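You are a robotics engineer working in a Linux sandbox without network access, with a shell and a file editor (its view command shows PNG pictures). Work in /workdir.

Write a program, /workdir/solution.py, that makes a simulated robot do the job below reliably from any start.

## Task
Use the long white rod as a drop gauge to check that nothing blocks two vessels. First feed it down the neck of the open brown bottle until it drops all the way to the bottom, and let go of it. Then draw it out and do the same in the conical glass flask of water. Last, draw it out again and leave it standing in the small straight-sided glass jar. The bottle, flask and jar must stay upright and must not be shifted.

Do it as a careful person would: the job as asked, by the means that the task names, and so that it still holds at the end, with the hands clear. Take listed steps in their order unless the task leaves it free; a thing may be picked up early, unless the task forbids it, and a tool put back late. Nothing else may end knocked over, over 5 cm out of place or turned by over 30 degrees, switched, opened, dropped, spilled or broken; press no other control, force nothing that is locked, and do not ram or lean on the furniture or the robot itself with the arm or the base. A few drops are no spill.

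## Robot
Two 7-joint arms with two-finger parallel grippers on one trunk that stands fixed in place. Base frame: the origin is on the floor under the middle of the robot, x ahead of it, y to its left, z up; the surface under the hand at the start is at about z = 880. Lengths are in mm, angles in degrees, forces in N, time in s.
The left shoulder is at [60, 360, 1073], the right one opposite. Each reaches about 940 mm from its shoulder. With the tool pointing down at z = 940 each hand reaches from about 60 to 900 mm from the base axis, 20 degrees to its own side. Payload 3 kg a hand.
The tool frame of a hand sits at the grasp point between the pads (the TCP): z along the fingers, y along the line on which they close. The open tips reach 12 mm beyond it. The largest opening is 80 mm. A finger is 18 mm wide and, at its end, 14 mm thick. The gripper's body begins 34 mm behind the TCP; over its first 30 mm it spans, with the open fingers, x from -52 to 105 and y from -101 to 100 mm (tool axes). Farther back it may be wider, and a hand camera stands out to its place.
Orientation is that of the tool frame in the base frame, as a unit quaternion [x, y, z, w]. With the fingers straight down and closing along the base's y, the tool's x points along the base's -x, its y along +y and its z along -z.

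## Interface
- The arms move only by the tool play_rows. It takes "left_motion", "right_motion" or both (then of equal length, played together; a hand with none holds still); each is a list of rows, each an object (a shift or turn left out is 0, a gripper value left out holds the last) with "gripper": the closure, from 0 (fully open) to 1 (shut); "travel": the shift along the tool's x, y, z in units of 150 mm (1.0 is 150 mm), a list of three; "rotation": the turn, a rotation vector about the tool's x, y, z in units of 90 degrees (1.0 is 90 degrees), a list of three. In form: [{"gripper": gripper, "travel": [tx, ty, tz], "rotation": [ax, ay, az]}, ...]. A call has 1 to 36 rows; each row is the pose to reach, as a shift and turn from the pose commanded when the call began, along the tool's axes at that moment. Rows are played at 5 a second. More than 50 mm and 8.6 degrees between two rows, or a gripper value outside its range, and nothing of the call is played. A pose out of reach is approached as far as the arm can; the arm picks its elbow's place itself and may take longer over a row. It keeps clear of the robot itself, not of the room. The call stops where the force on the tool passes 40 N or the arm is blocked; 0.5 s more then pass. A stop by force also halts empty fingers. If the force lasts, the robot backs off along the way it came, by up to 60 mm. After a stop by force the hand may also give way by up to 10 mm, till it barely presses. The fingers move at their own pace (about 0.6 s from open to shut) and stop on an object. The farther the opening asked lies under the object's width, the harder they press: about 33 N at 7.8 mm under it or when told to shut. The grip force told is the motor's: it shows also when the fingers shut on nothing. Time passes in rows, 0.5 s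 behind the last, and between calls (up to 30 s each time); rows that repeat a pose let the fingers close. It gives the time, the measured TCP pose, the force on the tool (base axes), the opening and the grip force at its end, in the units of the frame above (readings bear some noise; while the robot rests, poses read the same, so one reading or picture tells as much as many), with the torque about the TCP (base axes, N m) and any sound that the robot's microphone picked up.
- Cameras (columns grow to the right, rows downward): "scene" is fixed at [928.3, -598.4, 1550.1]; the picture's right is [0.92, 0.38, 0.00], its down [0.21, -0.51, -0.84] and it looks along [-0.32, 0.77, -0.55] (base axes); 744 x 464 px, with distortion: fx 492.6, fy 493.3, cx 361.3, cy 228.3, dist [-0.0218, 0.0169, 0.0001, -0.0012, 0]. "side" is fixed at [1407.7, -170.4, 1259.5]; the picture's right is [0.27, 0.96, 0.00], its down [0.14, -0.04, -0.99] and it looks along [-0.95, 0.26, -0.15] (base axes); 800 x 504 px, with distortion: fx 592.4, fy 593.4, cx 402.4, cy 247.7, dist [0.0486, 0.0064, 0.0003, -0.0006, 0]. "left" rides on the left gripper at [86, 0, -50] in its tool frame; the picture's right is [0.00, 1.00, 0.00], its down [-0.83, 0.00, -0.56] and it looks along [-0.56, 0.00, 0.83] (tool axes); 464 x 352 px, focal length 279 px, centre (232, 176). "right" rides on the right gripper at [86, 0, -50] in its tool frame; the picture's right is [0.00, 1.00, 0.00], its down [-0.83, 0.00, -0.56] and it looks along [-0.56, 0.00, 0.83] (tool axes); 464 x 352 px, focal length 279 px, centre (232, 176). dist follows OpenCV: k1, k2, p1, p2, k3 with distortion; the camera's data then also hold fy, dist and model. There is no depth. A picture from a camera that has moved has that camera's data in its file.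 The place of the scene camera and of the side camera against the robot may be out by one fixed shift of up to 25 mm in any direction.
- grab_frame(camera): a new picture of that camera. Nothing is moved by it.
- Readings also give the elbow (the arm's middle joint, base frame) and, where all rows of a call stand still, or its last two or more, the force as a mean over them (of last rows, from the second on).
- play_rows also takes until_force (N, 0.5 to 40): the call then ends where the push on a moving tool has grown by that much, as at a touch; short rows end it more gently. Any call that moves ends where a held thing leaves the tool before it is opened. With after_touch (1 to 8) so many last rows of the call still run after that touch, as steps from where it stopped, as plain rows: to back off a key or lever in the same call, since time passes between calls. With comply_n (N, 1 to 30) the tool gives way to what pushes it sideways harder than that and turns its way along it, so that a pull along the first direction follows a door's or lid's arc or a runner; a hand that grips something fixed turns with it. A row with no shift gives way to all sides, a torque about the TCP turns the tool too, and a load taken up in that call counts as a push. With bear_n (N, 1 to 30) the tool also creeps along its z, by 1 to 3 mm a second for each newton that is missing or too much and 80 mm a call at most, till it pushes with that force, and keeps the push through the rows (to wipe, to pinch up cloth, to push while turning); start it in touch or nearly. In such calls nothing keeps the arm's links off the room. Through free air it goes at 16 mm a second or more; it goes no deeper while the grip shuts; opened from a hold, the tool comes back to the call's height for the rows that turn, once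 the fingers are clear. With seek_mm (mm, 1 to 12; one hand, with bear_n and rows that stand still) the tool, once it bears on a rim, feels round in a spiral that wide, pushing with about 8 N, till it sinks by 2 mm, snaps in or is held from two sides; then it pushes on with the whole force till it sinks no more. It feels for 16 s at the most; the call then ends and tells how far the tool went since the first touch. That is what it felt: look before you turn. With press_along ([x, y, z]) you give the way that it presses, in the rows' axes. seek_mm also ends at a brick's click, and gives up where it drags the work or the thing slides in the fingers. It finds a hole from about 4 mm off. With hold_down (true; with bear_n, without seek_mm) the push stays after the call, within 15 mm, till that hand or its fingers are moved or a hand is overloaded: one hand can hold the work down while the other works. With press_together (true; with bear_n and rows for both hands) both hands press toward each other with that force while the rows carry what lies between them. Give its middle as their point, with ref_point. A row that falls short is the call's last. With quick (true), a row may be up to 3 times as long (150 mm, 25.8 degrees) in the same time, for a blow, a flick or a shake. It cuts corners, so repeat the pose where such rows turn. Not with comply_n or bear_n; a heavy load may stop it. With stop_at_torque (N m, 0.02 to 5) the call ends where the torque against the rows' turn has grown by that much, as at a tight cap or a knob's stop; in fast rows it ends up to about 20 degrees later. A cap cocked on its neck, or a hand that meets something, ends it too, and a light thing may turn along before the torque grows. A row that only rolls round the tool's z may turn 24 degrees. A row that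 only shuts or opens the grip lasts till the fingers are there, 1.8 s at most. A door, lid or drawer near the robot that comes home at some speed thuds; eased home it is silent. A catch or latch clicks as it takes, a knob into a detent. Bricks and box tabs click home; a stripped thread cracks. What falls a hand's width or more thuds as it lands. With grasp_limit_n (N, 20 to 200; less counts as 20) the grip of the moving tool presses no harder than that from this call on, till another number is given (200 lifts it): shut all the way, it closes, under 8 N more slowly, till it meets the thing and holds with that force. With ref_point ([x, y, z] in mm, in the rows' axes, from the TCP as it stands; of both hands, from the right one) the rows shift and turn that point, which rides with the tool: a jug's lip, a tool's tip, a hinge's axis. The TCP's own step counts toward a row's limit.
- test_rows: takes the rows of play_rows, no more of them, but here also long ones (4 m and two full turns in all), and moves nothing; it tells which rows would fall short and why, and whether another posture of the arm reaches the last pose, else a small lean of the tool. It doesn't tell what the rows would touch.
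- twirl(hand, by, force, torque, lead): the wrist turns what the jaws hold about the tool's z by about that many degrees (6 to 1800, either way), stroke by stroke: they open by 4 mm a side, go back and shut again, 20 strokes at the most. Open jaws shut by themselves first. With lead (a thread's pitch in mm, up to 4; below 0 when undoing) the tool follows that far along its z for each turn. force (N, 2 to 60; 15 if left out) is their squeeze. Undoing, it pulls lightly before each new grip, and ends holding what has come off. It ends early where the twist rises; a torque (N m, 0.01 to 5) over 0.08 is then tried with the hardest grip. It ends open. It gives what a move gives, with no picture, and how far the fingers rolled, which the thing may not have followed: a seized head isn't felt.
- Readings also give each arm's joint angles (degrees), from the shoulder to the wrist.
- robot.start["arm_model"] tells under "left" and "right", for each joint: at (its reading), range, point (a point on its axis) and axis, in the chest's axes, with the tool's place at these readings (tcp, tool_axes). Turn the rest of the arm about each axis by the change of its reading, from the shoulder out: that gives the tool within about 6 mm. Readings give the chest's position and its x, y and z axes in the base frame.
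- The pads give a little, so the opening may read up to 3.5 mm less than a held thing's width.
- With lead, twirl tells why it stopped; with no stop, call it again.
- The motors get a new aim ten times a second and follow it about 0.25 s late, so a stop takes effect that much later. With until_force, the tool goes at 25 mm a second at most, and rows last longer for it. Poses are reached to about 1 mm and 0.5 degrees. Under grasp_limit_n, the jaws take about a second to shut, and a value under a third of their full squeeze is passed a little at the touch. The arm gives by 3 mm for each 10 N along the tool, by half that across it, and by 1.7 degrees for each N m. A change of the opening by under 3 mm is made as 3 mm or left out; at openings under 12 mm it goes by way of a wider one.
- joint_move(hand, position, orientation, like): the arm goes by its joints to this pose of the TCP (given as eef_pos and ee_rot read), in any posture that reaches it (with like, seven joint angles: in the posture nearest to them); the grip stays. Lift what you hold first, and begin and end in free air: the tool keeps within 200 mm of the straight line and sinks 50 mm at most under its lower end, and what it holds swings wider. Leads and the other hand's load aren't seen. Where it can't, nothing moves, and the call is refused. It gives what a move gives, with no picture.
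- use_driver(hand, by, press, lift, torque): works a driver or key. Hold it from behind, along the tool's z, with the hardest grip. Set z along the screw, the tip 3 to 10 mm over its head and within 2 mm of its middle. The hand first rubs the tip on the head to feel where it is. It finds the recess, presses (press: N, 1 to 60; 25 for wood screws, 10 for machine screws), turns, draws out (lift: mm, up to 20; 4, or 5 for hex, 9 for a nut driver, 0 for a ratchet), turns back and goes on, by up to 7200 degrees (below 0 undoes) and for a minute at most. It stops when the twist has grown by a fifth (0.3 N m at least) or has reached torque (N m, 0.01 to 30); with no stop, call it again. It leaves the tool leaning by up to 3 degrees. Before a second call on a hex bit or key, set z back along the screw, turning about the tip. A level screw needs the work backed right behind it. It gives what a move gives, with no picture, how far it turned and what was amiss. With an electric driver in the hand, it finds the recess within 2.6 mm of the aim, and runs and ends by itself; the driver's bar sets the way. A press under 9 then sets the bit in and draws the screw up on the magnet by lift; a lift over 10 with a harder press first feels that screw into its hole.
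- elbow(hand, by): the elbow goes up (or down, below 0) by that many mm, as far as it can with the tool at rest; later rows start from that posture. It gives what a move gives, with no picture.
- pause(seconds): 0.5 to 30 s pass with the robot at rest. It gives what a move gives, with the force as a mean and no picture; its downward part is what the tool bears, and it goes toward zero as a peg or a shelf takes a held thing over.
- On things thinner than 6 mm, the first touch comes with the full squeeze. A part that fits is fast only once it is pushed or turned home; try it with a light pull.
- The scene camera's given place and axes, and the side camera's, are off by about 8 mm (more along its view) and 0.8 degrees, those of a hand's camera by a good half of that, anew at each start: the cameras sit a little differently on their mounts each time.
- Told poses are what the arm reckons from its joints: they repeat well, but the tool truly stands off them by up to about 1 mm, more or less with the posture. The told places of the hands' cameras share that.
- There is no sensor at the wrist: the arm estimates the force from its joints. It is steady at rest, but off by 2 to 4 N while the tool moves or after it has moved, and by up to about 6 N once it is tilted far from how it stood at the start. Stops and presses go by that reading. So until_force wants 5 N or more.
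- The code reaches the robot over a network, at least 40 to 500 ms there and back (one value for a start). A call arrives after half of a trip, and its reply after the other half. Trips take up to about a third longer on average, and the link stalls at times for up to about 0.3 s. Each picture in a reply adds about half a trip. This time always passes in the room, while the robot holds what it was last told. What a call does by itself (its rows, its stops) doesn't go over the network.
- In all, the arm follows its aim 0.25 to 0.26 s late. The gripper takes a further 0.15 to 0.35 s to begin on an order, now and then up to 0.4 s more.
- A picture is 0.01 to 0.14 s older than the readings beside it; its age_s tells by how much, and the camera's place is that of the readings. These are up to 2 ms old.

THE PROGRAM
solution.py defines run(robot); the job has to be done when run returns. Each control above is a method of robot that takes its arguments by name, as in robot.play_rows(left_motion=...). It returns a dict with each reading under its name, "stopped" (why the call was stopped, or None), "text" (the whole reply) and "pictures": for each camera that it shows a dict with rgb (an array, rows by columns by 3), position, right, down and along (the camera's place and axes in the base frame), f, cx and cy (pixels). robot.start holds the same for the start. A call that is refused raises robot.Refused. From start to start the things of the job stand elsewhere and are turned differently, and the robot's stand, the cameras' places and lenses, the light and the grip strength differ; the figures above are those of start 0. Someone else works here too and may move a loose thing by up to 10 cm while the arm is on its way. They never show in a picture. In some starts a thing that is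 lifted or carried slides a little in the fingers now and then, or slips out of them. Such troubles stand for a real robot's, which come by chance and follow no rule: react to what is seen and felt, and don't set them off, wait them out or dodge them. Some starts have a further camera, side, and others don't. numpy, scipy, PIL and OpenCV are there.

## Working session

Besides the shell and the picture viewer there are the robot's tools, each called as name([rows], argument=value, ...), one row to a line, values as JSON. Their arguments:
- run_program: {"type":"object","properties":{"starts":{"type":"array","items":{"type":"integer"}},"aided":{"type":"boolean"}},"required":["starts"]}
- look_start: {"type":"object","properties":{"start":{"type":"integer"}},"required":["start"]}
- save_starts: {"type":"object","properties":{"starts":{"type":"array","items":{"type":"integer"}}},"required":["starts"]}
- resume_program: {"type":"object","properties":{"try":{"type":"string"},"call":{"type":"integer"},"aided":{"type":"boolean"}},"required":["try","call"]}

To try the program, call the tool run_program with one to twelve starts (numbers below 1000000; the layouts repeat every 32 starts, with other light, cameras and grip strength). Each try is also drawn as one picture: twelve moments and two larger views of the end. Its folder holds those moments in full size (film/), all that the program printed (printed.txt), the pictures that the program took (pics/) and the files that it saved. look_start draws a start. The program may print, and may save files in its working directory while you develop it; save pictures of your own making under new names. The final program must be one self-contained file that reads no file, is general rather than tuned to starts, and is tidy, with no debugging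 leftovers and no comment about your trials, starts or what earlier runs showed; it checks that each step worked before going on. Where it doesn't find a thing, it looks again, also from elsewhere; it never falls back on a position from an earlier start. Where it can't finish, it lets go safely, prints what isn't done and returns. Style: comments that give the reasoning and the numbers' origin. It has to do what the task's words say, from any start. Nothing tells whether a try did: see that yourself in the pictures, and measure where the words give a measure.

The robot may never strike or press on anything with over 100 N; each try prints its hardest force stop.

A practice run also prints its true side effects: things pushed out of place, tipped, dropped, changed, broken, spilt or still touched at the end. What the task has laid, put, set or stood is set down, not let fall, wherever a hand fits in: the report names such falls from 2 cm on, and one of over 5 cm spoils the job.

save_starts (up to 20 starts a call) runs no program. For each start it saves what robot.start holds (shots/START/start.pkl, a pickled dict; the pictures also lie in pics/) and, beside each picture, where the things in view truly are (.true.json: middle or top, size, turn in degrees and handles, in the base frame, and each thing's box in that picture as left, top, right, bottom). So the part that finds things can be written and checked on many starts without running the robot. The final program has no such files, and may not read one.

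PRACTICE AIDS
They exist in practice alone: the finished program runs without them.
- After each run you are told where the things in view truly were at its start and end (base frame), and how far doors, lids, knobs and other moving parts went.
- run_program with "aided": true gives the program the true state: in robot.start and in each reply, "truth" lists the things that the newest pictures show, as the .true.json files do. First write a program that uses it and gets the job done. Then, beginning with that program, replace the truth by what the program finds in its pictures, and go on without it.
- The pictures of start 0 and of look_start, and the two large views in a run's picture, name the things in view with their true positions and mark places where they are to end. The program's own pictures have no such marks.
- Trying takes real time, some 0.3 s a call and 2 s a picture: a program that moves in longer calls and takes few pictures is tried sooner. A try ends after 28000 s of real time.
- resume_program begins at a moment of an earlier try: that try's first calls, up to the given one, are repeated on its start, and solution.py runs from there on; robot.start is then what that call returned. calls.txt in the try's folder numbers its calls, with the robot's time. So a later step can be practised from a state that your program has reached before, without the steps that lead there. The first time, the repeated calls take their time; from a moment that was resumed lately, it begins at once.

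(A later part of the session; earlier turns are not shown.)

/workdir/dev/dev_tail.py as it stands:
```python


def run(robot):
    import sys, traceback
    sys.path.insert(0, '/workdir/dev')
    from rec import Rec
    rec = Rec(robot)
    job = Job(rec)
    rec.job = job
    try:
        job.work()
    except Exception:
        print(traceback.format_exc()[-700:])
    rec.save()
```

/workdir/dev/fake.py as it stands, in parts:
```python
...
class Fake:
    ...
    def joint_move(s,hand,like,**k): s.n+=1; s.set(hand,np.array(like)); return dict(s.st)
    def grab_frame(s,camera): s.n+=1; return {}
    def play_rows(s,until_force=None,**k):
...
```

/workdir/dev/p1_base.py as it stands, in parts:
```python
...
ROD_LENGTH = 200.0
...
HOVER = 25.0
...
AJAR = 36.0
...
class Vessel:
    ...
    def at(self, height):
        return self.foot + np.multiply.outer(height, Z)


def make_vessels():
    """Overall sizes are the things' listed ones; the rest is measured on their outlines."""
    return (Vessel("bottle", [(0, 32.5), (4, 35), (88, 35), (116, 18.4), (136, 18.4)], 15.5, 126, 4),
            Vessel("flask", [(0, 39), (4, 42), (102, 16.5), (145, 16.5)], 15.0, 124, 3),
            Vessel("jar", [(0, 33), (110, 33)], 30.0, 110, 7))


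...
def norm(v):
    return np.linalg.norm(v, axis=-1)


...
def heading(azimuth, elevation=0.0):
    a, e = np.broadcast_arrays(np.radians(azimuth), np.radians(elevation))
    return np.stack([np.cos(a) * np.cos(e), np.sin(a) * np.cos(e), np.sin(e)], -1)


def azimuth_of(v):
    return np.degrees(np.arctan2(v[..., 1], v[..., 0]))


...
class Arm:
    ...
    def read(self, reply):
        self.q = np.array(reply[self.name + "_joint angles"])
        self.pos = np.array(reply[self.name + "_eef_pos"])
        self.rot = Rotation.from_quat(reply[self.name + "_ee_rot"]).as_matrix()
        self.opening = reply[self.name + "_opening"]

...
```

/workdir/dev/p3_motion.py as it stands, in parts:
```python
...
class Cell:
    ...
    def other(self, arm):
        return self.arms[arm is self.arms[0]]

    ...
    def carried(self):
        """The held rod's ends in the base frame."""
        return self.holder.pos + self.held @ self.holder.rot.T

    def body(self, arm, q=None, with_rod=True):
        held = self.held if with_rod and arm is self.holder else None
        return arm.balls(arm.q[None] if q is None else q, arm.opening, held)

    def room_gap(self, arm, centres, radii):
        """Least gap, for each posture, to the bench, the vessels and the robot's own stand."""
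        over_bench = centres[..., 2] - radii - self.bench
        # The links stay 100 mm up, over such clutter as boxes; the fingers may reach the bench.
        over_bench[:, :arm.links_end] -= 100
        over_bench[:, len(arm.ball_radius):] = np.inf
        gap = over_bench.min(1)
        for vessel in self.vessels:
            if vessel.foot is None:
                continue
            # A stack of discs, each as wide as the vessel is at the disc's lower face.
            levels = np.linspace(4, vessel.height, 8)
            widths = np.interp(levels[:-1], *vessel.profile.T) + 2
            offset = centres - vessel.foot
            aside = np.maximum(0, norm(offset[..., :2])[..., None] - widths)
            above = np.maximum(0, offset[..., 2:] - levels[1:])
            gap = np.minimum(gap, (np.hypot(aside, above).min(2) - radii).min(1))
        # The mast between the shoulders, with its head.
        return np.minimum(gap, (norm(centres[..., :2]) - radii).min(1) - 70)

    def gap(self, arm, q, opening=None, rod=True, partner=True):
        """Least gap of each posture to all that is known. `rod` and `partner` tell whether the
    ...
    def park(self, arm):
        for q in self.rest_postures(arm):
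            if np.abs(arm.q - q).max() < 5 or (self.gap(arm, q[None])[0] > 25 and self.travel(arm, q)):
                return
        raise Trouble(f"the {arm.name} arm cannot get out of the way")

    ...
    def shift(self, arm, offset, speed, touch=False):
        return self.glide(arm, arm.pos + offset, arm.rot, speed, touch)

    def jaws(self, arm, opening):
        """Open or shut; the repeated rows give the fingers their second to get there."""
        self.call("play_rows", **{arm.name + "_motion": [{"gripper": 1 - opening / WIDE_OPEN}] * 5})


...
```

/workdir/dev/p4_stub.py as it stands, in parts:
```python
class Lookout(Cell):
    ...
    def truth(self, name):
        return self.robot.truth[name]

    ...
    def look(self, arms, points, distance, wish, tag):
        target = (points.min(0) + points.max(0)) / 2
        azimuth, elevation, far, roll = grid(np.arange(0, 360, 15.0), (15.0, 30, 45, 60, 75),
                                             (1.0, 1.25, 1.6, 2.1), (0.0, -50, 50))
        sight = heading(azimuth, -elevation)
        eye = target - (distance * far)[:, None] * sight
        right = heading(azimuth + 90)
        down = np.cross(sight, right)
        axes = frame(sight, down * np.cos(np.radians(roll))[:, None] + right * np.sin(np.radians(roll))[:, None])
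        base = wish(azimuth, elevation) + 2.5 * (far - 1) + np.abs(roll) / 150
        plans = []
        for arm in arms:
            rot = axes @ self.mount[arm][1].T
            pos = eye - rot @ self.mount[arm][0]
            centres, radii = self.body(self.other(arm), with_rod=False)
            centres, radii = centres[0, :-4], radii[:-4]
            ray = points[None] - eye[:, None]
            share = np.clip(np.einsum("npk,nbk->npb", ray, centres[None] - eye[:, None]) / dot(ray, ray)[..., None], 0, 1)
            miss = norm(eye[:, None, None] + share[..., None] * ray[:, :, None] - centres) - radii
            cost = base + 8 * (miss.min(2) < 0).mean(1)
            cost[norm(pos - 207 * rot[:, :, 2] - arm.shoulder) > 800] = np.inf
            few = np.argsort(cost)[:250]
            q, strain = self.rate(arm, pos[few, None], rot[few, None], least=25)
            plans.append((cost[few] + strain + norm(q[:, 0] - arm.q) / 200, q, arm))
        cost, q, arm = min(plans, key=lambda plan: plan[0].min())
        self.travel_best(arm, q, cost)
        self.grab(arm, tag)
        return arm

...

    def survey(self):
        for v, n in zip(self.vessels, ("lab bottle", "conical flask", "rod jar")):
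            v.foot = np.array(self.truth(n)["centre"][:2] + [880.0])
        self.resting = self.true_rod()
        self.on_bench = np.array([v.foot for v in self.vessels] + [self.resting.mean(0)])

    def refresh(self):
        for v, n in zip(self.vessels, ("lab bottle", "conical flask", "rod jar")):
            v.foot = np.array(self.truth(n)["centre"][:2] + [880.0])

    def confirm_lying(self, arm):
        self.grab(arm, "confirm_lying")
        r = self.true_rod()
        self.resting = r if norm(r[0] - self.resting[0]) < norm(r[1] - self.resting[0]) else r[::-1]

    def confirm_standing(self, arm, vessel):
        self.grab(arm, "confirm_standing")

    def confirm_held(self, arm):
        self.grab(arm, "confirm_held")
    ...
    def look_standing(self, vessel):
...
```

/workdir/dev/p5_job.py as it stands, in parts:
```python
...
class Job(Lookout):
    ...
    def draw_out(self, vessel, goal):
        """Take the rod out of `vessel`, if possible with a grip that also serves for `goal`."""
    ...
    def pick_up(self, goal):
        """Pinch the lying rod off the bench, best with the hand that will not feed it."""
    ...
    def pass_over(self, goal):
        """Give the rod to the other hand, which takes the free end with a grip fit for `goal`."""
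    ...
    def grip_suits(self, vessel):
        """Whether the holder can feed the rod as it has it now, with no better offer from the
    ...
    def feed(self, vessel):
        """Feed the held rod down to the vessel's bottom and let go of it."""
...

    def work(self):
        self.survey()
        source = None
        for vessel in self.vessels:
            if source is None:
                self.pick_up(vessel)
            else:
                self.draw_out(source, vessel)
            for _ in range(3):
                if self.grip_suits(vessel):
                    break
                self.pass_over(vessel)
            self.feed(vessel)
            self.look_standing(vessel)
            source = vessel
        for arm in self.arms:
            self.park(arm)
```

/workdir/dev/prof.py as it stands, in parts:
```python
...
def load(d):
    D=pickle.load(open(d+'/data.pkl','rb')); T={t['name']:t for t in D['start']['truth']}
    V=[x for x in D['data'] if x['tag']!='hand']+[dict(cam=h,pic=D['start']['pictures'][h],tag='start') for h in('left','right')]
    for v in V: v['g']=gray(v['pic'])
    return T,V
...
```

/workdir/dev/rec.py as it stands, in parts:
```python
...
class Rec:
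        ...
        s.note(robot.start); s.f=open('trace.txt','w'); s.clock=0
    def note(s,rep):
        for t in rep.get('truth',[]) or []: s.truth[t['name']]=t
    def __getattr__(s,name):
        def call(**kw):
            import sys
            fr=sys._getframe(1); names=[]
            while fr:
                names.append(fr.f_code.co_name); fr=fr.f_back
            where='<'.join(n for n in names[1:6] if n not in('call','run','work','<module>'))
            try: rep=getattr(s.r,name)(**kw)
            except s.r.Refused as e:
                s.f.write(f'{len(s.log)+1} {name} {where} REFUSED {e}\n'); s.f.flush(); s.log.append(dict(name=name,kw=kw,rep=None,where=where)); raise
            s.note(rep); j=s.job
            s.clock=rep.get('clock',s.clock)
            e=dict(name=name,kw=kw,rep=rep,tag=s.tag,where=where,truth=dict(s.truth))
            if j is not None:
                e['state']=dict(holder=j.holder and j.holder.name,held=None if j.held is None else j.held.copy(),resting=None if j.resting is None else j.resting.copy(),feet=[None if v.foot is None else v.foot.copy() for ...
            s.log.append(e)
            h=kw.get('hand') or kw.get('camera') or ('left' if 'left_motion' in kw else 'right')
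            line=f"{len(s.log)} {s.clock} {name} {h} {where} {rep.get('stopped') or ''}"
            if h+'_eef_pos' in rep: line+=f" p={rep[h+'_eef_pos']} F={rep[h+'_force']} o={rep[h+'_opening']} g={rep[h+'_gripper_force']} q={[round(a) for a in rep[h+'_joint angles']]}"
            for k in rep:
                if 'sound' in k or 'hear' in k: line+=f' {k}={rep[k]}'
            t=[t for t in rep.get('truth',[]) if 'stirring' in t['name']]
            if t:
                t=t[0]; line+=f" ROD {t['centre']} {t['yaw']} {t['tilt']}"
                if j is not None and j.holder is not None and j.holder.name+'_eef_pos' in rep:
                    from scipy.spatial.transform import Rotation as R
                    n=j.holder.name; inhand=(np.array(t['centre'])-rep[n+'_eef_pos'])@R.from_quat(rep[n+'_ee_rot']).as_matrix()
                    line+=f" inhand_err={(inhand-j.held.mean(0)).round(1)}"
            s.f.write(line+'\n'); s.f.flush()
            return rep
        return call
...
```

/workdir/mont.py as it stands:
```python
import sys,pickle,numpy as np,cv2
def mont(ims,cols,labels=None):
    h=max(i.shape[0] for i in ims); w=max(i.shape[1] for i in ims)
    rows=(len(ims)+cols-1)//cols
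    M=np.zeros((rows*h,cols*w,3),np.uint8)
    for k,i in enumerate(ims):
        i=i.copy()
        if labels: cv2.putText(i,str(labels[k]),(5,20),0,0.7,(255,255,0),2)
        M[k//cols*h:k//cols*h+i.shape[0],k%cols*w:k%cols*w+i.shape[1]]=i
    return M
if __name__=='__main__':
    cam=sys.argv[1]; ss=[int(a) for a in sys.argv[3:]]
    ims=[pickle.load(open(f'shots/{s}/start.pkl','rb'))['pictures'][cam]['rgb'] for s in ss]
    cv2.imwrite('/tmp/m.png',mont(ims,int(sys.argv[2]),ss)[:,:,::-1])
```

View /tmp/m.png

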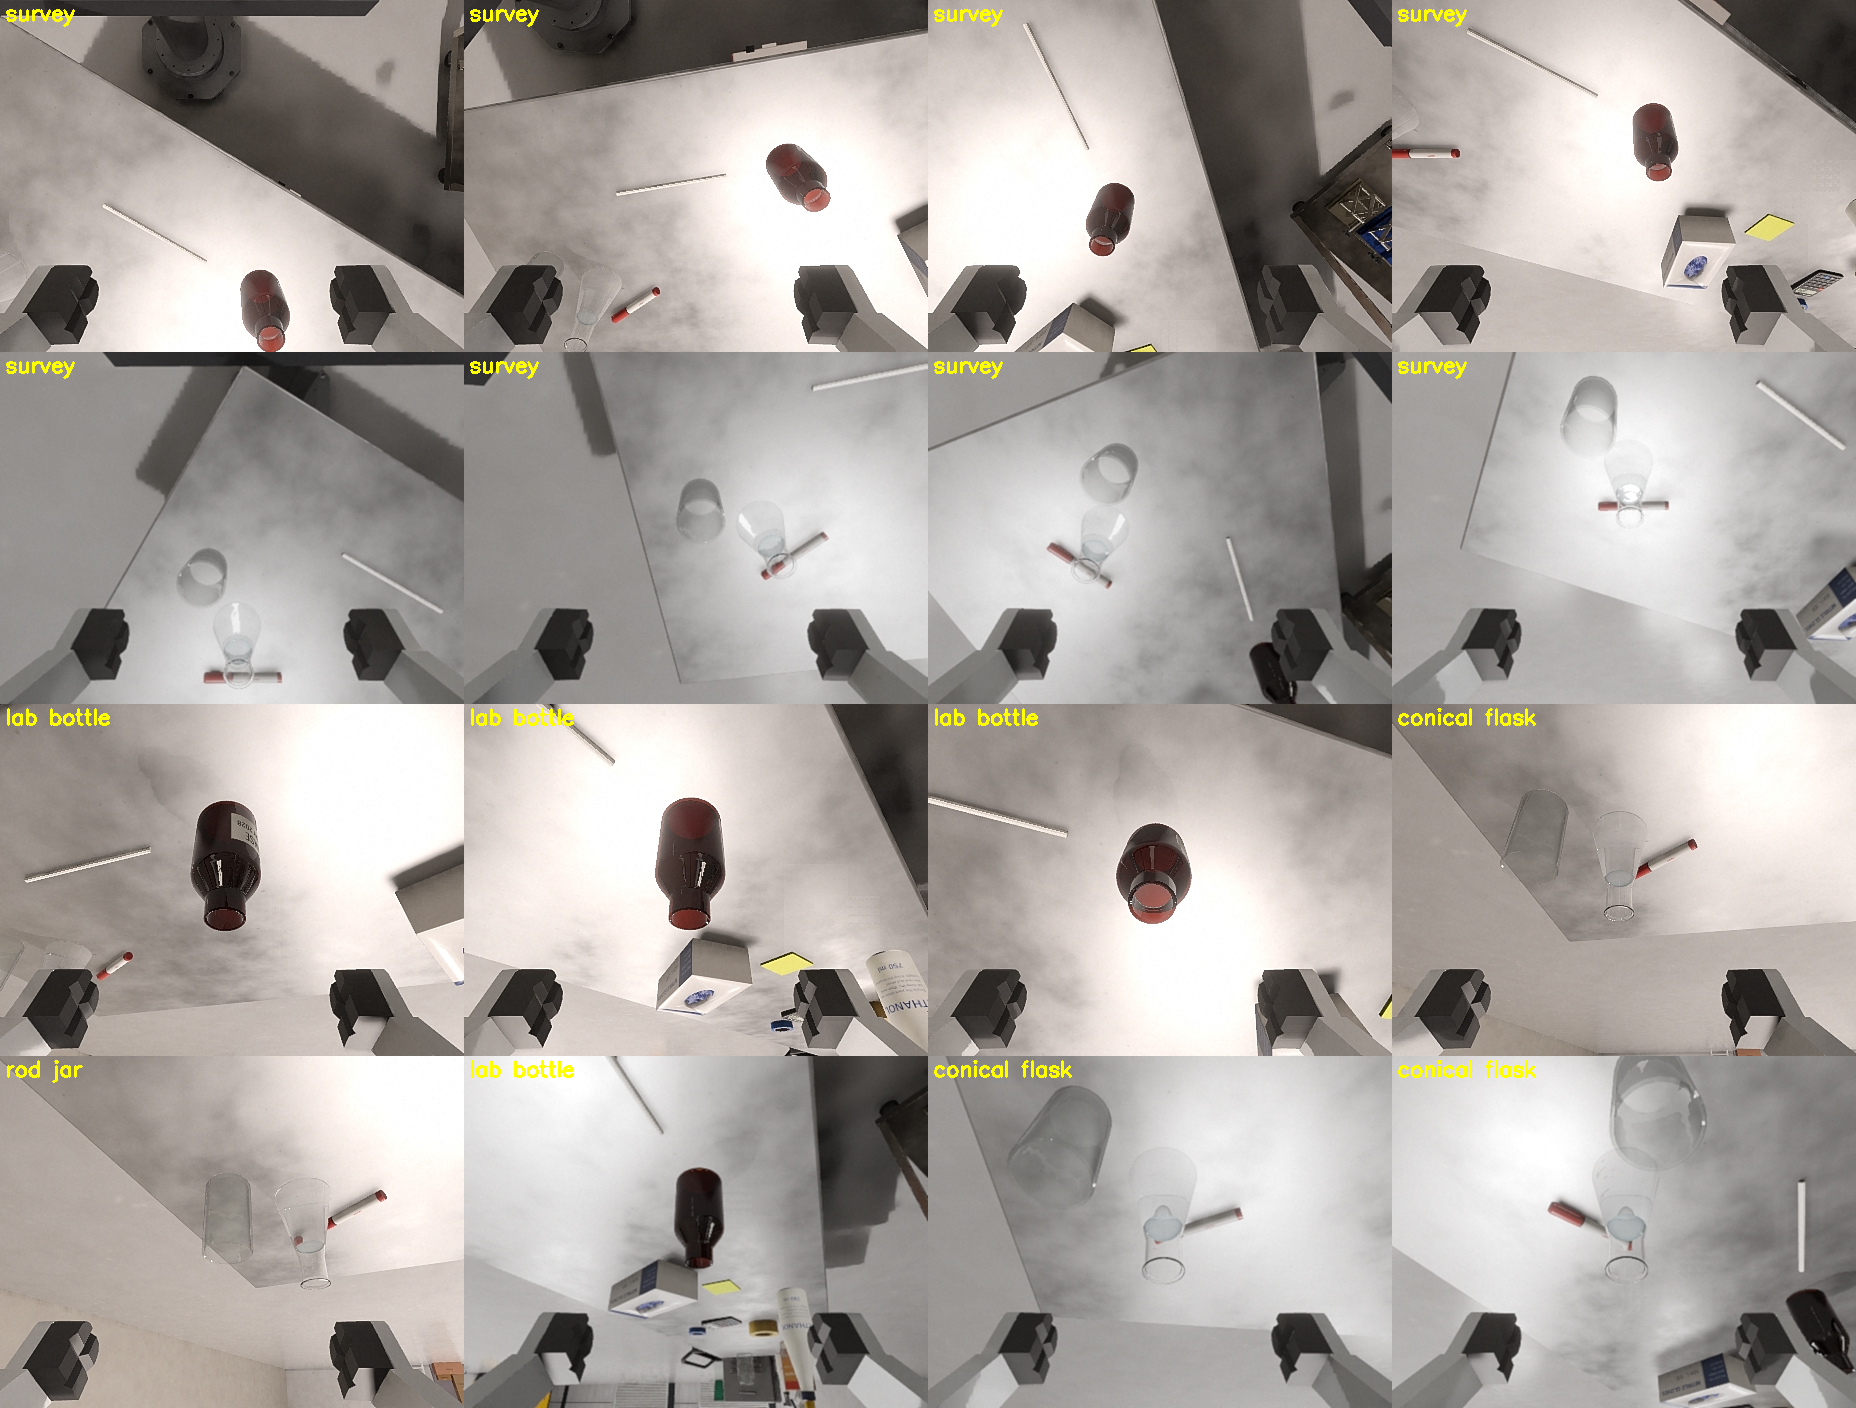

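```bash
cd /workdir && python3 mont.py scene 3 16 18 27 20 12 29 && python3 - <<'E'
import pickle
d=pickle.load(open('/workdir/runs/006_start7/log.pkl','rb'))
print([ (t['name'],t['centre'],t['size']) for t in d['start']['truth']])
print(d['log'][-1]['truth'].keys())
E
cat runs/006_start7/trace.txt | cut -c1-150 | head -100
```

```text
[('white stirring rod', [620.0, 53.0, 884.0], [8.0, 8.0, 200.0]), ('lab bottle', [717.0, 233.0, 948.0], [70.0, 70.0, 136.0]), ('conical flask', [695.0, -212.0, 952.0], [84.0, 84.0, 145.0]), ('rod jar', [592.0, -261.0, 935.0], [66.0, 66.0, 110.0])]
dict_keys(['white stirring rod', 'lab bottle', 'conical flask', 'rod jar', 'marker pen', 'glove box'])
1 2.9 joint_move left travel<park<pick_up  p=[391.5, 479.8, 1338.1] F=[0.1, -0.7, -0.9] o=80.1 g=0.1 q=[-19, -45, 0, 125, 0, 80, 0] ROD [620.0, 53.0, 
2 5.1 play_rows right jaws<pick_up  p=[536.6, -217.3, 1264.6] F=[0.6, 0.7, -2.2] o=35.8 g=0.0 q=[9, -11, 6, 102, 1, 89, 16] ROD [620.0, 53.0, 884.0] -
3 7.5 joint_move right travel<travel_best<pick_up  p=[647.5, 100.9, 1051.8] F=[-0.4, -0.9, -2.1] o=35.8 g=0.1 q=[37, 40, 2, 63, -1, 77, -21] ROD [620.
4 9.1 play_rows right glide<pick_up  p=[646.9, 100.1, 962.9] F=[0.3, 1.0, 0.2] o=35.8 g=0.0 q=[36, 42, 2, 72, -2, 66, -21] ROD [620.0, 53.0, 884.0] -3
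5 9.1 grab_frame right grab<confirm_lying<pick_up  ROD [620.0, 53.0, 884.0] -30.0 90
6 12.5 play_rows right glide<pick_up  p=[647.2, 100.6, 898.2] F=[1.3, 1.1, -0.4] o=35.8 g=0.1 q=[36, 47, 2, 74, -2, 60, -21] ROD [620.0, 53.0, 884.0] 
7 15.1 play_rows right glide<shift<pick_up stopped in row 10 (right hand): the force on the tool changed by as much as was asked; the commanded pose n
8 16.1 play_rows right glide<shift<pick_up  p=[647.4, 100.8, 893.6] F=[0.2, 1.7, -1.5] o=35.8 g=0.0 q=[36, 47, 2, 74, -2, 60, -21] ROD [620.0, 53.0, 8
9 18.2 play_rows right jaws<grip<pick_up  p=[647.4, 100.7, 893.6] F=[0.2, 0.8, -1.4] o=6.4 g=33.0 q=[36, 47, 2, 74, -2, 60, -21] ROD [620.0, 53.0, 884
10 21.2 play_rows right glide<shift<pick_up  p=[647.8, 100.6, 1054.3] F=[0.7, 0.9, -2.4] o=6.4 g=32.7 q=[36, 40, 3, 62, -2, 78, -21] ROD [620.0, 53.0,
11 25.8 joint_move right travel<travel_best<pass_over  p=[661.1, -16.6, 1085.0] F=[0.3, 2.3, -1.3] o=6.4 g=33.1 q=[24, 24, 2, 85, 18, 69, 76] ROD [631
12 30.1 joint_move left travel<travel_best<look<check_held<pass_over  p=[690.8, 186.7, 1185.4] F=[0.2, -0.4, -0.9] o=80.1 g=0.1 q=[2, 30, 2, 64, 36, 1
13 30.1 grab_frame left grab<look<check_held<pass_over  ROD [631.0, 30.0, 1091.0] -148.0 74
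14 30.1 grab_frame right grab<check_held<pass_over  ROD [631.0, 30.0, 1091.0] -148.0 74
15 32.7 play_rows left jaws<pass_over  p=[690.8, 186.7, 1185.5] F=[0.2, -0.6, -1.3] o=35.8 g=0.0 q=[2, 30, 2, 64, 36, 104, -112] ROD [631.0, 29.0, 109
16 36.2 joint_move left travel<travel_best<pass_over  p=[537.9, 142.6, 1304.1] F=[1.4, -2.1, -1.7] o=35.8 g=0.0 q=[12, -18, 1, 114, 39, 68, -8] ROD [6
17 39.2 joint_move left travel<travel_best<pass_over  p=[560.3, 108.2, 1143.2] F=[1.5, -0.6, 1.3] o=35.8 g=0.1 q=[24, -14, 9, 142, 50, 2, 83] ROD [631
18 39.2 grab_frame left grab<confirm_held<pass_over  ROD [631.0, 29.0, 1091.0] -148.0 74
19 42.4 play_rows left glide<pass_over  p=[592.1, 87.4, 1112.7] F=[2.4, 1.3, 0.8] o=35.8 g=0.0 q=[32, -4, 3, 134, 65, -1, 69] ROD [631.0, 30.0, 1091.0
20 44.6 play_rows left jaws<grip<pass_over  p=[592.1, 87.3, 1112.6] F=[2.3, 1.1, 0.7] o=8.1 g=33.5 q=[32, -4, 3, 134, 65, -1, 69] ROD [631.0, 30.0, 10
21 46.6 play_rows right jaws<pass_over  p=[661.0, -16.8, 1084.9] F=[0.5, 1.1, -0.3] o=35.6 g=0.0 q=[24, 24, 2, 85, 18, 69, 76] ROD [631.0, 30.0, 1091.
22 48.2 play_rows right glide<shift<pass_over  p=[665.4, -31.7, 1133.8] F=[-1.8, 2.5, -1.4] o=35.6 g=0.0 q=[22, 23, 2, 80, 17, 76, 77] ROD [631.0, 29.
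23 51.0 joint_move right travel<park<pass_over  p=[390.3, -480.7, 1338.8] F=[0.5, 0.4, -1.8] o=35.6 g=0.0 q=[-19, -45, 0, 125, 0, 80, 0] ROD [631.0, 2
24 54.1 joint_move left travel<travel_best<feed  p=[626.5, 187.9, 1254.3] F=[1.3, -0.8, 0.3] o=8.1 g=32.7 q=[20, -15, -4, 124, 33, 31, 25] ROD [634.0,
25 56.1 joint_move left travel<travel_best<feed  p=[707.2, 238.8, 1213.4] F=[1.0, -0.4, 1.0] o=7.8 g=33.2 q=[17, 1, -8, 108, 14, 40, -25] ROD [711.0, 
26 58.3 joint_move right travel<travel_best<look<check_held<feed  p=[579.6, 4.7, 1147.0] F=[-0.6, 1.3, -0.3] o=35.6 g=0.1 q=[24, -2, 10, 122, 38, 28, 
27 58.3 grab_frame right grab<look<check_held<feed  ROD [711.0, 237.0, 1140.0] 95.0 3
28 58.3 grab_frame left grab<check_held<feed  ROD [711.0, 237.0, 1140.0] 95.0 3
29 59.5 play_rows left glide<feed  p=[707.4, 238.1, 1213.1] F=[3.1, -0.8, -2.0] o=7.8 g=33.2 q=[17, 1, -8, 108, 14, 41, -25] ROD [711.0, 237.0, 1140.0
30 66.1 play_rows left glide<feed  p=[713.2, 233.2, 1064.2] F=[1.3, -1.5, -0.4] o=7.8 g=32.3 q=[12, 9, 0, 119, 23, 22, -34] ROD [717.0, 232.0, 991.0] 
31 68.9 play_rows left glide<shift<feed stopped in row 11 (left hand): the force on the tool changed by as much as was asked; the commanded pose now l
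32 69.9 play_rows left glide<shift<feed  p=[712.9, 233.2, 1060.3] F=[1.5, -0.8, 0.0] o=7.8 g=32.9 q=[11, 10, 0, 119, 24, 21, -35] ROD [716.0, 232.0, 9
33 71.1 play_rows left glide<feed  p=[705.5, 240.1, 1059.0] F=[2.6, -0.8, -1.1] o=7.8 g=33.0 q=[10, 8, 2, 122, 30, 17, -40] ROD [712.0, 236.0, 986.0] 
34 73.3 play_rows left jaws<feed  p=[705.6, 240.3, 1059.1] F=[2.0, -0.3, -0.3] o=35.8 g=0.0 q=[10, 8, 2, 122, 31, 18, -41] ROD [711.0, 237.0, 985.0] 9
35 75.0 play_rows left glide<shift<feed  p=[679.8, 252.9, 1099.1] F=[2.4, 0.2, 1.2] o=35.8 g=0.1 q=[9, 1, 1, 126, 28, 22, -38] ROD [711.0, 237.0, 985.
36 76.4 joint_move left travel<travel_best<look<look_standing  p=[616.6, 292.0, 1105.6] F=[1.4, -2.4, -0.6] o=35.8 g=0.1 q=[7, -9, -1, 132, 18, 35, -3
37 76.4 grab_frame left grab<look<look_standing  ROD [711.0, 237.0, 985.0] 94.0 7
38 79.1 joint_move right travel<travel_best<look<look_standing  p=[682.1, 133.5, 1104.9] F=[-1.3, 0.3, 0.1] o=35.6 g=0.1 q=[34, 35, 3, 70, 18, 56, -47
39 79.1 grab_frame right grab<look<look_standing  ROD [711.0, 237.0, 985.0] 94.0 7
40 82.4 joint_move right travel<park<draw_out  p=[644.3, -250.5, 1296.9] F=[-0.6, 1.2, -0.1] o=35.6 g=0.1 q=[12, -5, -3, 98, 8, 68, -23] ROD [711.0, 2
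41 85.1 joint_move right travel<park<draw_out  p=[391.1, -480.1, 1338.0] F=[0.0, 0.7, 0.7] o=35.6 g=0.1 q=[-19, -45, 0, 125, 0, 80, 1] ROD [711.0, 237
42 86.7 play_rows left jaws<draw_out  p=[616.7, 291.8, 1105.7] F=[1.8, -1.7, 0.7] o=35.8 g=0.1 q=[7, -9, -1, 132, 18, 35, -37] ROD [711.0, 237.0, 985.
43 88.3 joint_move left travel<travel_best<draw_out  p=[669.4, 250.2, 1089.1] F=[2.5, -0.2, 1.6] o=35.8 g=0.0 q=[11, 0, 4, 134, 31, -1, -26] ROD [711.
44 88.3 grab_frame left grab<confirm_standing<draw_out  ROD [711.0, 237.0, 985.0] 94.0 7
45 91.3 play_rows left glide<draw_out  p=[703.9, 242.1, 1054.8] F=[1.2, -1.4, 0.9] o=35.8 g=0.1 q=[8, 9, 8, 128, 36, -4, -32] ROD [711.0, 237.0, 985.0
46 93.5 play_rows left jaws<grip<draw_out  p=[703.9, 242.1, 1054.9] F=[1.2, -1.2, 0.9] o=7.6 g=32.9 q=[8, 9, 8, 128, 36, -4, -32] ROD [711.0, 238.0, 9
47 95.2 play_rows left glide<draw_out  p=[715.8, 234.3, 1060.3] F=[2.4, -1.8, -1.4] o=7.6 g=33.2 q=[25, 10, -12, 125, 18, 3, -14] ROD [718.0, 233.0, 9
48 99.0 play_rows left glide<draw_out  p=[716.0, 233.1, 1212.7] F=[1.8, -1.9, 0.0] o=7.6 g=32.6 q=[29, 0, -18, 113, 0, 27, 0] ROD [716.0, 233.0, 1142.
49 101.4 joint_move left travel<travel_best<feed  p=[688.4, -202.1, 1221.5] F=[2.6, -1.0, 0.9] o=7.6 g=32.9 q=[37, 35, 5, 62, 13, 42, -24] ROD [690.0,
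50 104.6 joint_move right travel<travel_best<look<check_held<feed  p=[460.6, -341.7, 1151.2] F=[1.0, 1.3, 0.3] o=35.6 g=0.1 q=[-16, -47, 12, 158, 48, 
51 104.6 grab_frame right grab<look<check_held<feed  ROD [690.0, -205.0, 1152.0] 51.0 3
52 104.6 grab_frame left grab<check_held<feed  ROD [691.0, -205.0, 1151.0] 51.0 3
53 105.8 play_rows left glide<feed  p=[688.0, -202.4, 1222.0] F=[1.8, -0.5, -0.5] o=7.6 g=32.3 q=[38, 35, 4, 62, 13, 42, -23] ROD [690.0, -205.0, 1152
54 112.8 play_rows left glide<feed  p=[693.6, -209.5, 1062.5] F=[2.9, -1.3, -0.7] o=7.6 g=33.1 q=[37, 41, 6, 75, 18, 24, -31] ROD [696.0, -213.0, 992.
55 116.0 play_rows left glide<shift<feed stopped in row 13 (left hand): the force on the tool changed by as much as was asked; the commanded pose now 
56 117.0 play_rows left glide<shift<feed  p=[693.1, -209.6, 1056.5] F=[0.7, -0.6, 1.0] o=7.6 g=33.3 q=[37, 41, 7, 76, 18, 23, -31] ROD [695.0, -213.0,
57 118.2 play_rows left glide<feed  p=[689.4, -202.2, 1056.6] F=[1.6, -1.4, 0.0] o=7.6 g=32.9 q=[35, 40, 10, 80, 21, 18, -34] ROD [693.0, -208.0, 986.
58 120.2 play_rows left jaws<feed  p=[689.6, -202.2, 1056.6] F=[1.7, -1.0, 0.4] o=35.6 g=0.0 q=[35, 40, 10, 80, 20, 18, -34] ROD [691.0, -206.0, 984.0
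59 122.0 play_rows left glide<shift<feed  p=[670.3, -172.4, 1090.7] F=[2.7, -0.5, 0.7] o=35.6 g=0.1 q=[32, 31, 11, 89, 22, 18, -36] ROD [691.0, -206.0
60 123.6 joint_move left travel<travel_best<look<look_standing  p=[637.5, -112.1, 1104.9] F=[1.6, -1.4, -0.1] o=35.6 g=0.0 q=[37, 22, 1, 91, 13, 43, -
61 123.6 grab_frame left grab<look<look_standing  ROD [691.0, -206.0, 984.0] 51.0 7
62 126.0 joint_move right travel<travel_best<look<look_standing  p=[616.1, -281.9, 1103.9] F=[-1.4, 0.7, -0.1] o=35.6 g=0.0 q=[12, -8, -7, 129, 24, 41
63 126.0 grab_frame right grab<look<look_standing  ROD [691.0, -206.0, 984.0] 51.0 7
64 129.2 joint_move left travel<park<draw_out  p=[618.8, 254.1, 1277.2] F=[0.4, -0.9, -0.4] o=35.6 g=0.1 q=[9, -11, 0, 108, 6, 62, -15] ROD [691.0, -2
65 131.9 joint_move left travel<park<draw_out  p=[391.8, 480.4, 1338.2] F=[0.8, -1.8, -0.7] o=35.6 g=0.1 q=[-19, -45, 0, 125, 0, 80, 0] ROD [691.0, -2
66 133.6 play_rows right jaws<draw_out  p=[615.6, -282.0, 1104.0] F=[0.1, 0.7, -1.2] o=35.6 g=0.2 q=[12, -8, -7, 129, 24, 41, -56] ROD [691.0, -206.0,
67 135.4 joint_move right travel<travel_best<draw_out  p=[644.2, -257.1, 1140.4] F=[-0.7, 1.5, -1.9] o=35.6 g=0.0 q=[10, -6, 0, 124, 3, 38, -20] ROD [
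68 137.0 joint_move right travel<travel_best<draw_out  p=[659.2, -199.7, 1095.4] F=[0.7, -1.5, -0.2] o=35.6 g=0.1 q=[10, 0, 5, 127, -19, 22, 16] ROD [
69 137.0 grab_frame right grab<confirm_standing<draw_out  ROD [691.0, -206.0, 984.0] 51.0 7
70 140.1 play_rows right glide<draw_out  p=[685.4, -198.5, 1053.6] F=[1.2, 1.5, 0.1] o=35.6 g=0.1 q=[10, 7, 4, 124, -23, 17, 19] ROD [691.0, -206.0, 9
71 142.1 play_rows right jaws<grip<draw_out  p=[685.5, -198.5, 1053.6] F=[0.6, 0.0, -0.7] o=7.6 g=32.8 q=[10, 7, 4, 124, -22, 18, 18] ROD [691.0, -205
72 143.9 play_rows right glide<draw_out  p=[693.8, -210.0, 1058.8] F=[-1.2, 1.9, -1.0] o=7.6 g=33.1 q=[6, 8, 7, 122, -10, 19, 8] ROD [697.0, -213.0, 9
73 148.3 play_rows right glide<draw_out  p=[696.1, -212.5, 1222.5] F=[-0.4, -0.2, -2.5] o=7.6 g=33.1 q=[5, 0, 8, 107, 0, 43, 0] ROD [697.0, -212.0, 11
74 150.1 joint_move right travel<travel_best<feed  p=[587.8, -229.3, 1262.9] F=[0.5, 0.6, -2.2] o=7.6 g=33.1 q=[-2, -21, 14, 123, 9, 46, -5] ROD [591.
75 151.4 joint_move right travel<travel_best<feed  p=[581.6, -263.5, 1186.9] F=[1.1, 1.7, -1.6] o=7.6 g=33.5 q=[-11, -23, 20, 136, 15, 33, -10] ROD [5
76 154.8 joint_move left travel<travel_best<look<check_held<feed  p=[518.2, -1.7, 1134.4] F=[0.7, -0.5, -1.1] o=35.6 g=0.0 q=[26, -8, 8, 128, 48, 36, 
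77 154.8 grab_frame left grab<look<check_held<feed  ROD [587.0, -262.0, 1117.0] 46.0 3
78 154.8 grab_frame right grab<check_held<feed  ROD [587.0, -262.0, 1117.0] 46.0 3
79 156.0 play_rows right glide<feed  p=[580.8, -262.8, 1187.0] F=[-0.7, 1.4, -1.1] o=7.6 g=33.6 q=[-11, -23, 20, 136, 14, 34, -10] ROD [586.0, -262.0,
80 161.6 play_rows right glide<feed  p=[587.1, -261.0, 1066.5] F=[-0.5, 1.9, -0.3] o=7.6 g=33.0 q=[-10, -13, 22, 145, 15, 14, -11] ROD [592.0, -260.0,
81 164.9 play_rows right glide<shift<feed stopped in row 13 (right hand): the force on the tool changed by as much as was asked; the commanded pose no
82 165.9 play_rows right glide<shift<feed  p=[587.1, -261.5, 1060.3] F=[0.1, 1.2, -2.0] o=7.6 g=32.9 q=[-10, -12, 22, 146, 15, 13, -11] ROD [592.0, -2
83 168.8 play_rows right glide<feed  p=[552.9, -268.6, 1054.5] F=[0.6, 0.0, -2.3] o=7.6 g=32.7 q=[15, -14, 3, 156, 33, -8, -27] ROD [571.0, -265.0, 98
84 170.8 play_rows right jaws<feed  p=[552.4, -269.4, 1054.5] F=[1.6, 0.2, -1.3] o=35.6 g=0.0 q=[18, -14, 0, 157, 33, -8, -28] ROD [572.0, -264.0, 979
85 172.6 play_rows right glide<shift<feed  p=[518.2, -275.8, 1089.6] F=[0.6, 1.2, -1.4] o=35.6 g=0.1 q=[6, -27, 10, 161, 31, 1, -24] ROD [572.0, -264.
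86 174.4 joint_move right travel<travel_best<look<look_standing  p=[476.3, -318.7, 1102.8] F=[1.2, 1.5, -1.6] o=35.6 g=0.1 q=[10, -36, -7, 156, 12, 37
87 174.4 grab_frame right grab<look<look_standing  ROD [572.0, -264.0, 979.0] 49.0 27
88 176.4 joint_move left travel<travel_best<look<look_standing  p=[541.4, -160.3, 1103.3] F=[1.4, -1.0, 0.6] o=35.6 g=0.1 q=[43, 16, 3, 100, 17, 43, -
89 176.4 grab_frame left grab<look<look_standing  ROD [572.0, -264.0, 979.0] 49.0 27
90 179.1 joint_move left travel<park  p=[591.4, 216.0, 1266.5] F=[1.1, 0.0, -1.9] o=35.6 g=0.0 q=[11, -14, 2, 112, 9, 61, -20] ROD [572.0, -264.0, 979
91 180.8 joint_move left travel<park  p=[390.4, 479.0, 1338.5] F=[1.3, -3.0, -0.1] o=35.6 g=0.0 q=[-19, -45, 0, 125, 0, 80, 0] ROD [572.0, -264.0, 979
92 182.7 joint_move right travel<park  p=[390.7, -480.8, 1338.8] F=[-0.1, 0.8, 0.4] o=35.6 g=0.1 q=[-19, -45, 0, 125, -1, 80, 0] ROD [572.0, -264.0, 9
```

View /tmp/m.png

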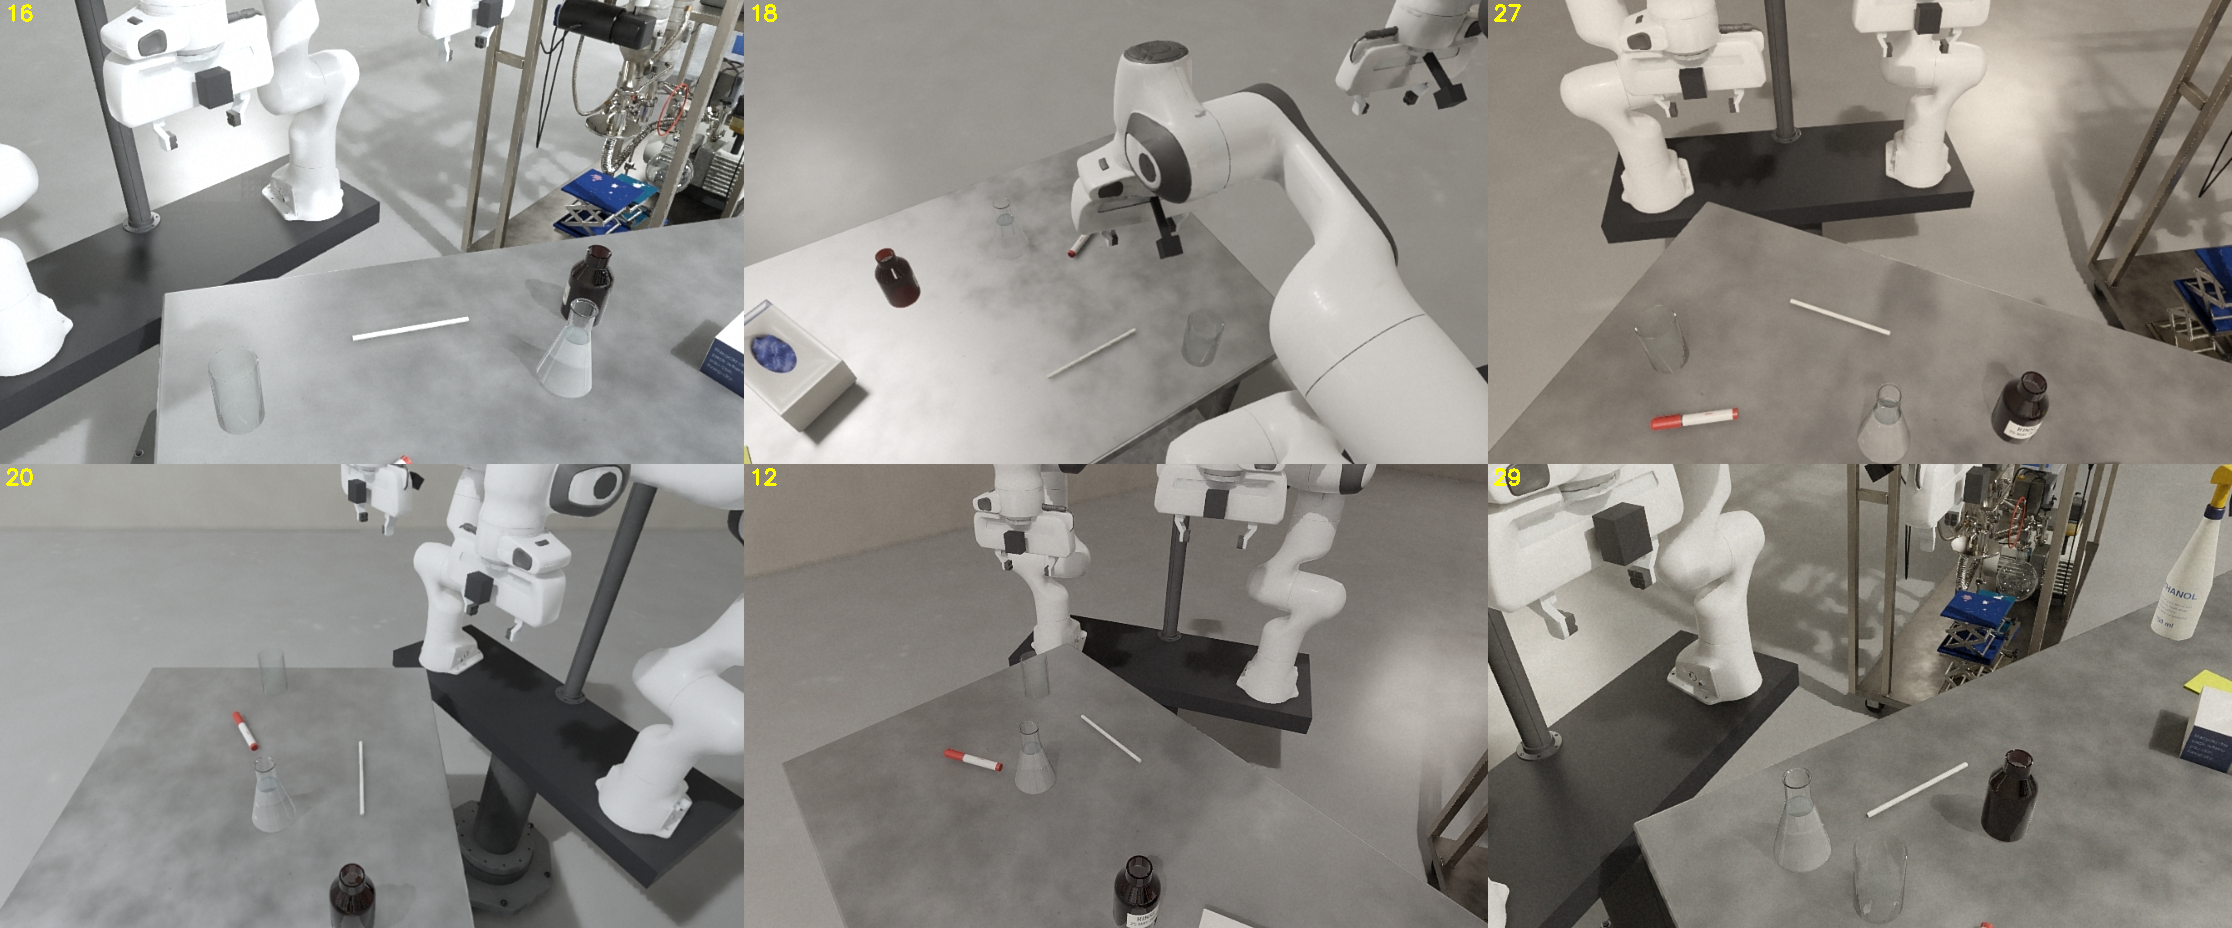

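```bash
cd /workdir && python3 - <<'E'
import re
p=open('dev/p1_base.py').read()
p=p.replace("15.5, 126, 4)","15.5, 126, 5)").replace("15.0, 124, 3)","15.0, 124, 4)").replace("30.0, 110, 7)","30.0, 110, 8)")
open('dev/p1_base.py','w').write(p)
p=open('dev/p3_motion.py').read()
p=p.replace("""        over_bench[:, len(arm.ball_radius):] = np.inf
""","""        if self.all_known():
            over_bench[:, len(arm.ball_radius):] = np.inf
        else:
            # What is not found yet is no taller than the standing rod.
            over_bench[:, arm.links_end:] -= ROD_LENGTH
""")
p=p.replace("""    def body(self""","""    def all_known(self):
        return all(v.foot is not None for v in self.vessels) and (self.holder or self.resting is not None)

    def body(self""")
open('dev/p3_motion.py','w').write(p)
p=open('dev/p4_stub.py').read()
p=p.replace("""    def survey(self):
        for v, n in""","""    def survey(self):
        left, right = self.arms
        for arm, azimuth in ((right, -48), (left, 48), (right, -20), (left, 20), (right, 8), (left, -8)):
            spot = 650 * heading(azimuth) + self.bench * Z
            self.look([arm], spot + np.array([[150, 150, 0], [-150, 150, 0], [150, -150, 0], [-150, -150, 0], [0, 0, 0.]]), 560,
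                      lambda az, el: ((el - 55) / 15) ** 2, "survey")
        foot = np.array(self.truth("lab bottle")["centre"][:2] + [880.0])
        for arm in self.arms:
            self.park(self.other(arm))
            own = azimuth_of(foot - arm.shoulder)
            for side, high in ((-50, 45), (50, 45), (0, 75)):
                self.look([arm], foot + np.outer((0, 136), Z), 300,
                          lambda az, el: ((el - high) / 20) ** 2 + 6 * (1 - heading(az - own - side)[:, 0]), "calib")
        self.find_all()
        for v in self.vessels[1:]:
            self.look(self.arms, v.at(np.array([0, v.height])), 300, lambda az, el: ((el - 40) / 20) ** 2, v.name)

    def find_all(self):
        for v, n in""")
open('dev/p4_stub.py','w').write(p)
p=open('dev/p5_job.py').read()
i=p.index("    def work(self):")
p=p[:i]+'''    def recover(self):
        for arm in self.arms:
            if arm is self.holder:
                top, tip = self.carried()
                rise = self.bench + 145 + HOVER - tip[2]
                if rise > 0 and top[2] > tip[2] + 150:
                    self.shift(arm, rise * (top - tip) / (top - tip)[2], 50)
            else:
                self.jaws(arm, AJAR)
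                if self.gap(arm, arm.q[None])[0] < 25:
                    self.shift(arm, -50 * arm.rot[:, 2], 50)
        if self.holder is None:
            self.call("pause", seconds=2)
            for arm in self.arms:
                self.look([arm], self.on_bench[3:], 500, lambda az, el: ((el - 55) / 15) ** 2, "recover")
            self.find_all()
            if self.resting[0, 2] < self.resting[1, 2]:
                self.resting = self.resting[::-1]

    def work(self):
        self.survey()
        for vessel in self.vessels:
            for attempt in range(4):
                try:
                    if self.holder is None:
                        if self.resting[0, 2] < self.bench + 100:
                            self.pick_up(vessel)
                        else:
                            self.draw_out(min(self.vessels, key=lambda v: norm(v.foot - self.resting[1])), vessel)
                    for _ in range(3):
                        if self.grip_suits(vessel):
                            break
                        self.pass_over(vessel)
                    self.feed(vessel)
                    self.look_standing(vessel)
                    break
                except Trouble as trouble:
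                    print(len(self.robot.log), vessel.name, trouble)
                    self.recover()
            else:
                return
        for arm in self.arms:
            self.park(arm)
'''
open('dev/p5_job.py','w').write(p)
p=open('dev/rec.py').read()
p=p.replace("""    def note(s,rep):
        for t in rep.get('truth',[]) or []: s.truth[t['name']]=t
""","""    def note(s,rep):
        s.moved=''
        for t in rep.get('truth',[]) or []:
            o=s.truth.get(t['name'])
            if o is not None:
                d=np.array(t['centre'])-o['centre']
                rod='stirring' in t['name']
                if np.linalg.norm(d)>2.5 and not(rod and (s.job is None or s.job.holder is not None or o['centre'][2]>900)):
                    s.moved+=f" MOVED {t['name']} {o['centre']}->{t['centre']}"; print(len(s.log)+1,s.moved)
            s.truth[t['name']]=t
""")
p=p.replace("s.f.write(line+'\\n')","s.f.write(line+s.moved+'\\n')")
open('dev/rec.py','w').write(p)
p=open('dev/fake.py').read()
p=p.replace("    def grab_frame(","    log=[]\n    def pause(s,**k): return dict(s.st)\n    def grab_frame(")
open('dev/fake.py','w').write(p)
E
cat dev/p1_base.py dev/p3_motion.py dev/p4_stub.py dev/p5_job.py dev/dev_tail.py > solution.py; export OMP_NUM_THREADS=1 OPENBLAS_NUM_THREADS=1; (python3 dev/fake.py 1 2 3 18 & python3 dev/fake.py 5 6 8 25; wait)
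```

```text
1 ok 118 7 56 0.4 0.4 0.3 0.3 0.4 0.9 1.1 1.3 1.8 3.0 3.1 4.5 0.3 0.4 0.9 pick:r90 2.4 1.7 2.4 pass:l30 0.2 1.2 feed: 0.1 1.4 0.7 draw:l40 0.7 1.1 feed: 0.2 0.7 0.5 draw:r30 0.0 1.5 feed: 0.2 0.7
5 ok 123 8 55 0.5 0.4 0.3 0.3 0.4 0.7 1.0 1.1 0.6 1.7 1.4 2.2 0.4 0.5 0.2 pick:r90 2.0 2.2 1.9 pass:l30 0.1 1.1 feed: 0.1 0.7 0.7 draw:r50 0.7 1.2 feed: 0.2 0.9 1.6 draw:l40 0.6 2.1 feed: 0.5 1.0
2 ok 119 7 61 0.4 0.4 0.3 0.4 0.4 0.9 0.9 1.4 1.0 1.9 2.0 3.5 0.3 0.4 0.2 pick:r90 2.1 2.2 1.9 pass:l30 0.2 1.2 feed: 0.1 0.8 0.7 draw:l40 0.7 1.2 feed: 0.2 0.7 0.7 draw:l40 0.1 1.1 feed: 0.2 0.6
6 ok 119 7 54 0.4 0.4 0.3 0.3 0.4 0.6 1.6 1.9 2.2 1.8 2.0 3.4 0.2 0.3 0.3 pick:r90 2.7 2.2 1.5 pass:l50 0.2 1.3 feed: 0.2 1.0 0.8 draw:l50 0.7 1.2 feed: 0.2 0.8 0.7 draw:l40 0.2 1.2 feed: 0.2 0.7
3 ok 119 7 55 0.4 0.4 0.3 0.3 0.4 0.7 1.2 1.3 1.8 3.2 3.2 4.6 0.3 0.5 0.3 pick:r90 2.0 2.2 1.9 pass:l30 0.2 1.2 feed: 0.1 1.6 0.7 draw:l50 0.7 1.2 feed: 0.2 0.8 1.2 draw:l40 0.1 1.1 feed: 0.2 0.7
8 ok 122 7 49 0.5 0.4 0.3 0.3 0.4 0.8 0.9 1.2 0.6 1.8 2.0 3.7 0.5 0.4 0.2 pick:r90 2.0 2.2 1.9 pass:l30 0.2 1.1 feed: 0.2 0.8 1.7 draw:l50 1.5 1.4 feed: 0.2 1.5 1.5 draw:l50 0.5 1.4 feed: 0.4 0.6
18 TROUBLE the right arm finds no clear way work<survey<look<tbw<travel_best 20 1 59 0.5 0.3 0.3 0.4 0.4 0.9 1.1 1.1 0.8
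25 ok 132 9 49 0.4 0.5 0.3 0.3 0.4 0.6 1.6 2.0 3.3 1.8 2.0 3.8 0.5 0.3 0.7 pick:r-90 1.4 0.4 0.8 pass:l50 0.7 1.4 feed: 0.2 1.6 4.8 draw:l50 1.5 3.1 1.0 pass:r50 1.3 1.3 feed: 0.3 1.5 1.8 draw:r50 0.6 0.9 feed: 0.5 0.5
```

```bash
cd /workdir && sed -i 's/(1.0, 1.25, 1.6, 2.1)/(1.0, 1.25, 1.6, 2.1, 2.8)/' dev/p4_stub.py && cat dev/p1_base.py dev/p3_motion.py dev/p4_stub.py dev/p5_job.py dev/dev_tail.py > solution.py; export OMP_NUM_THREADS=1 OPENBLAS_NUM_THREADS=1; python3 dev/fake.py 18
```

```text
18 ok 141 10 58 0.5 0.3 0.3 0.4 0.4 0.9 1.1 1.1 0.8 9.0 6.3 10.3 0.3 0.3 4.5 pick:l90 1.9 2.6 1.4 pass:r40 1.4 0.9 1.8 pass:l30 0.4 4.2 feed: 0.1 0.9 0.8 draw:l30 0.8 2.3 feed: 0.1 1.1 3.0 draw:l40 2.4 2.8 feed: 0.4 0.8
```

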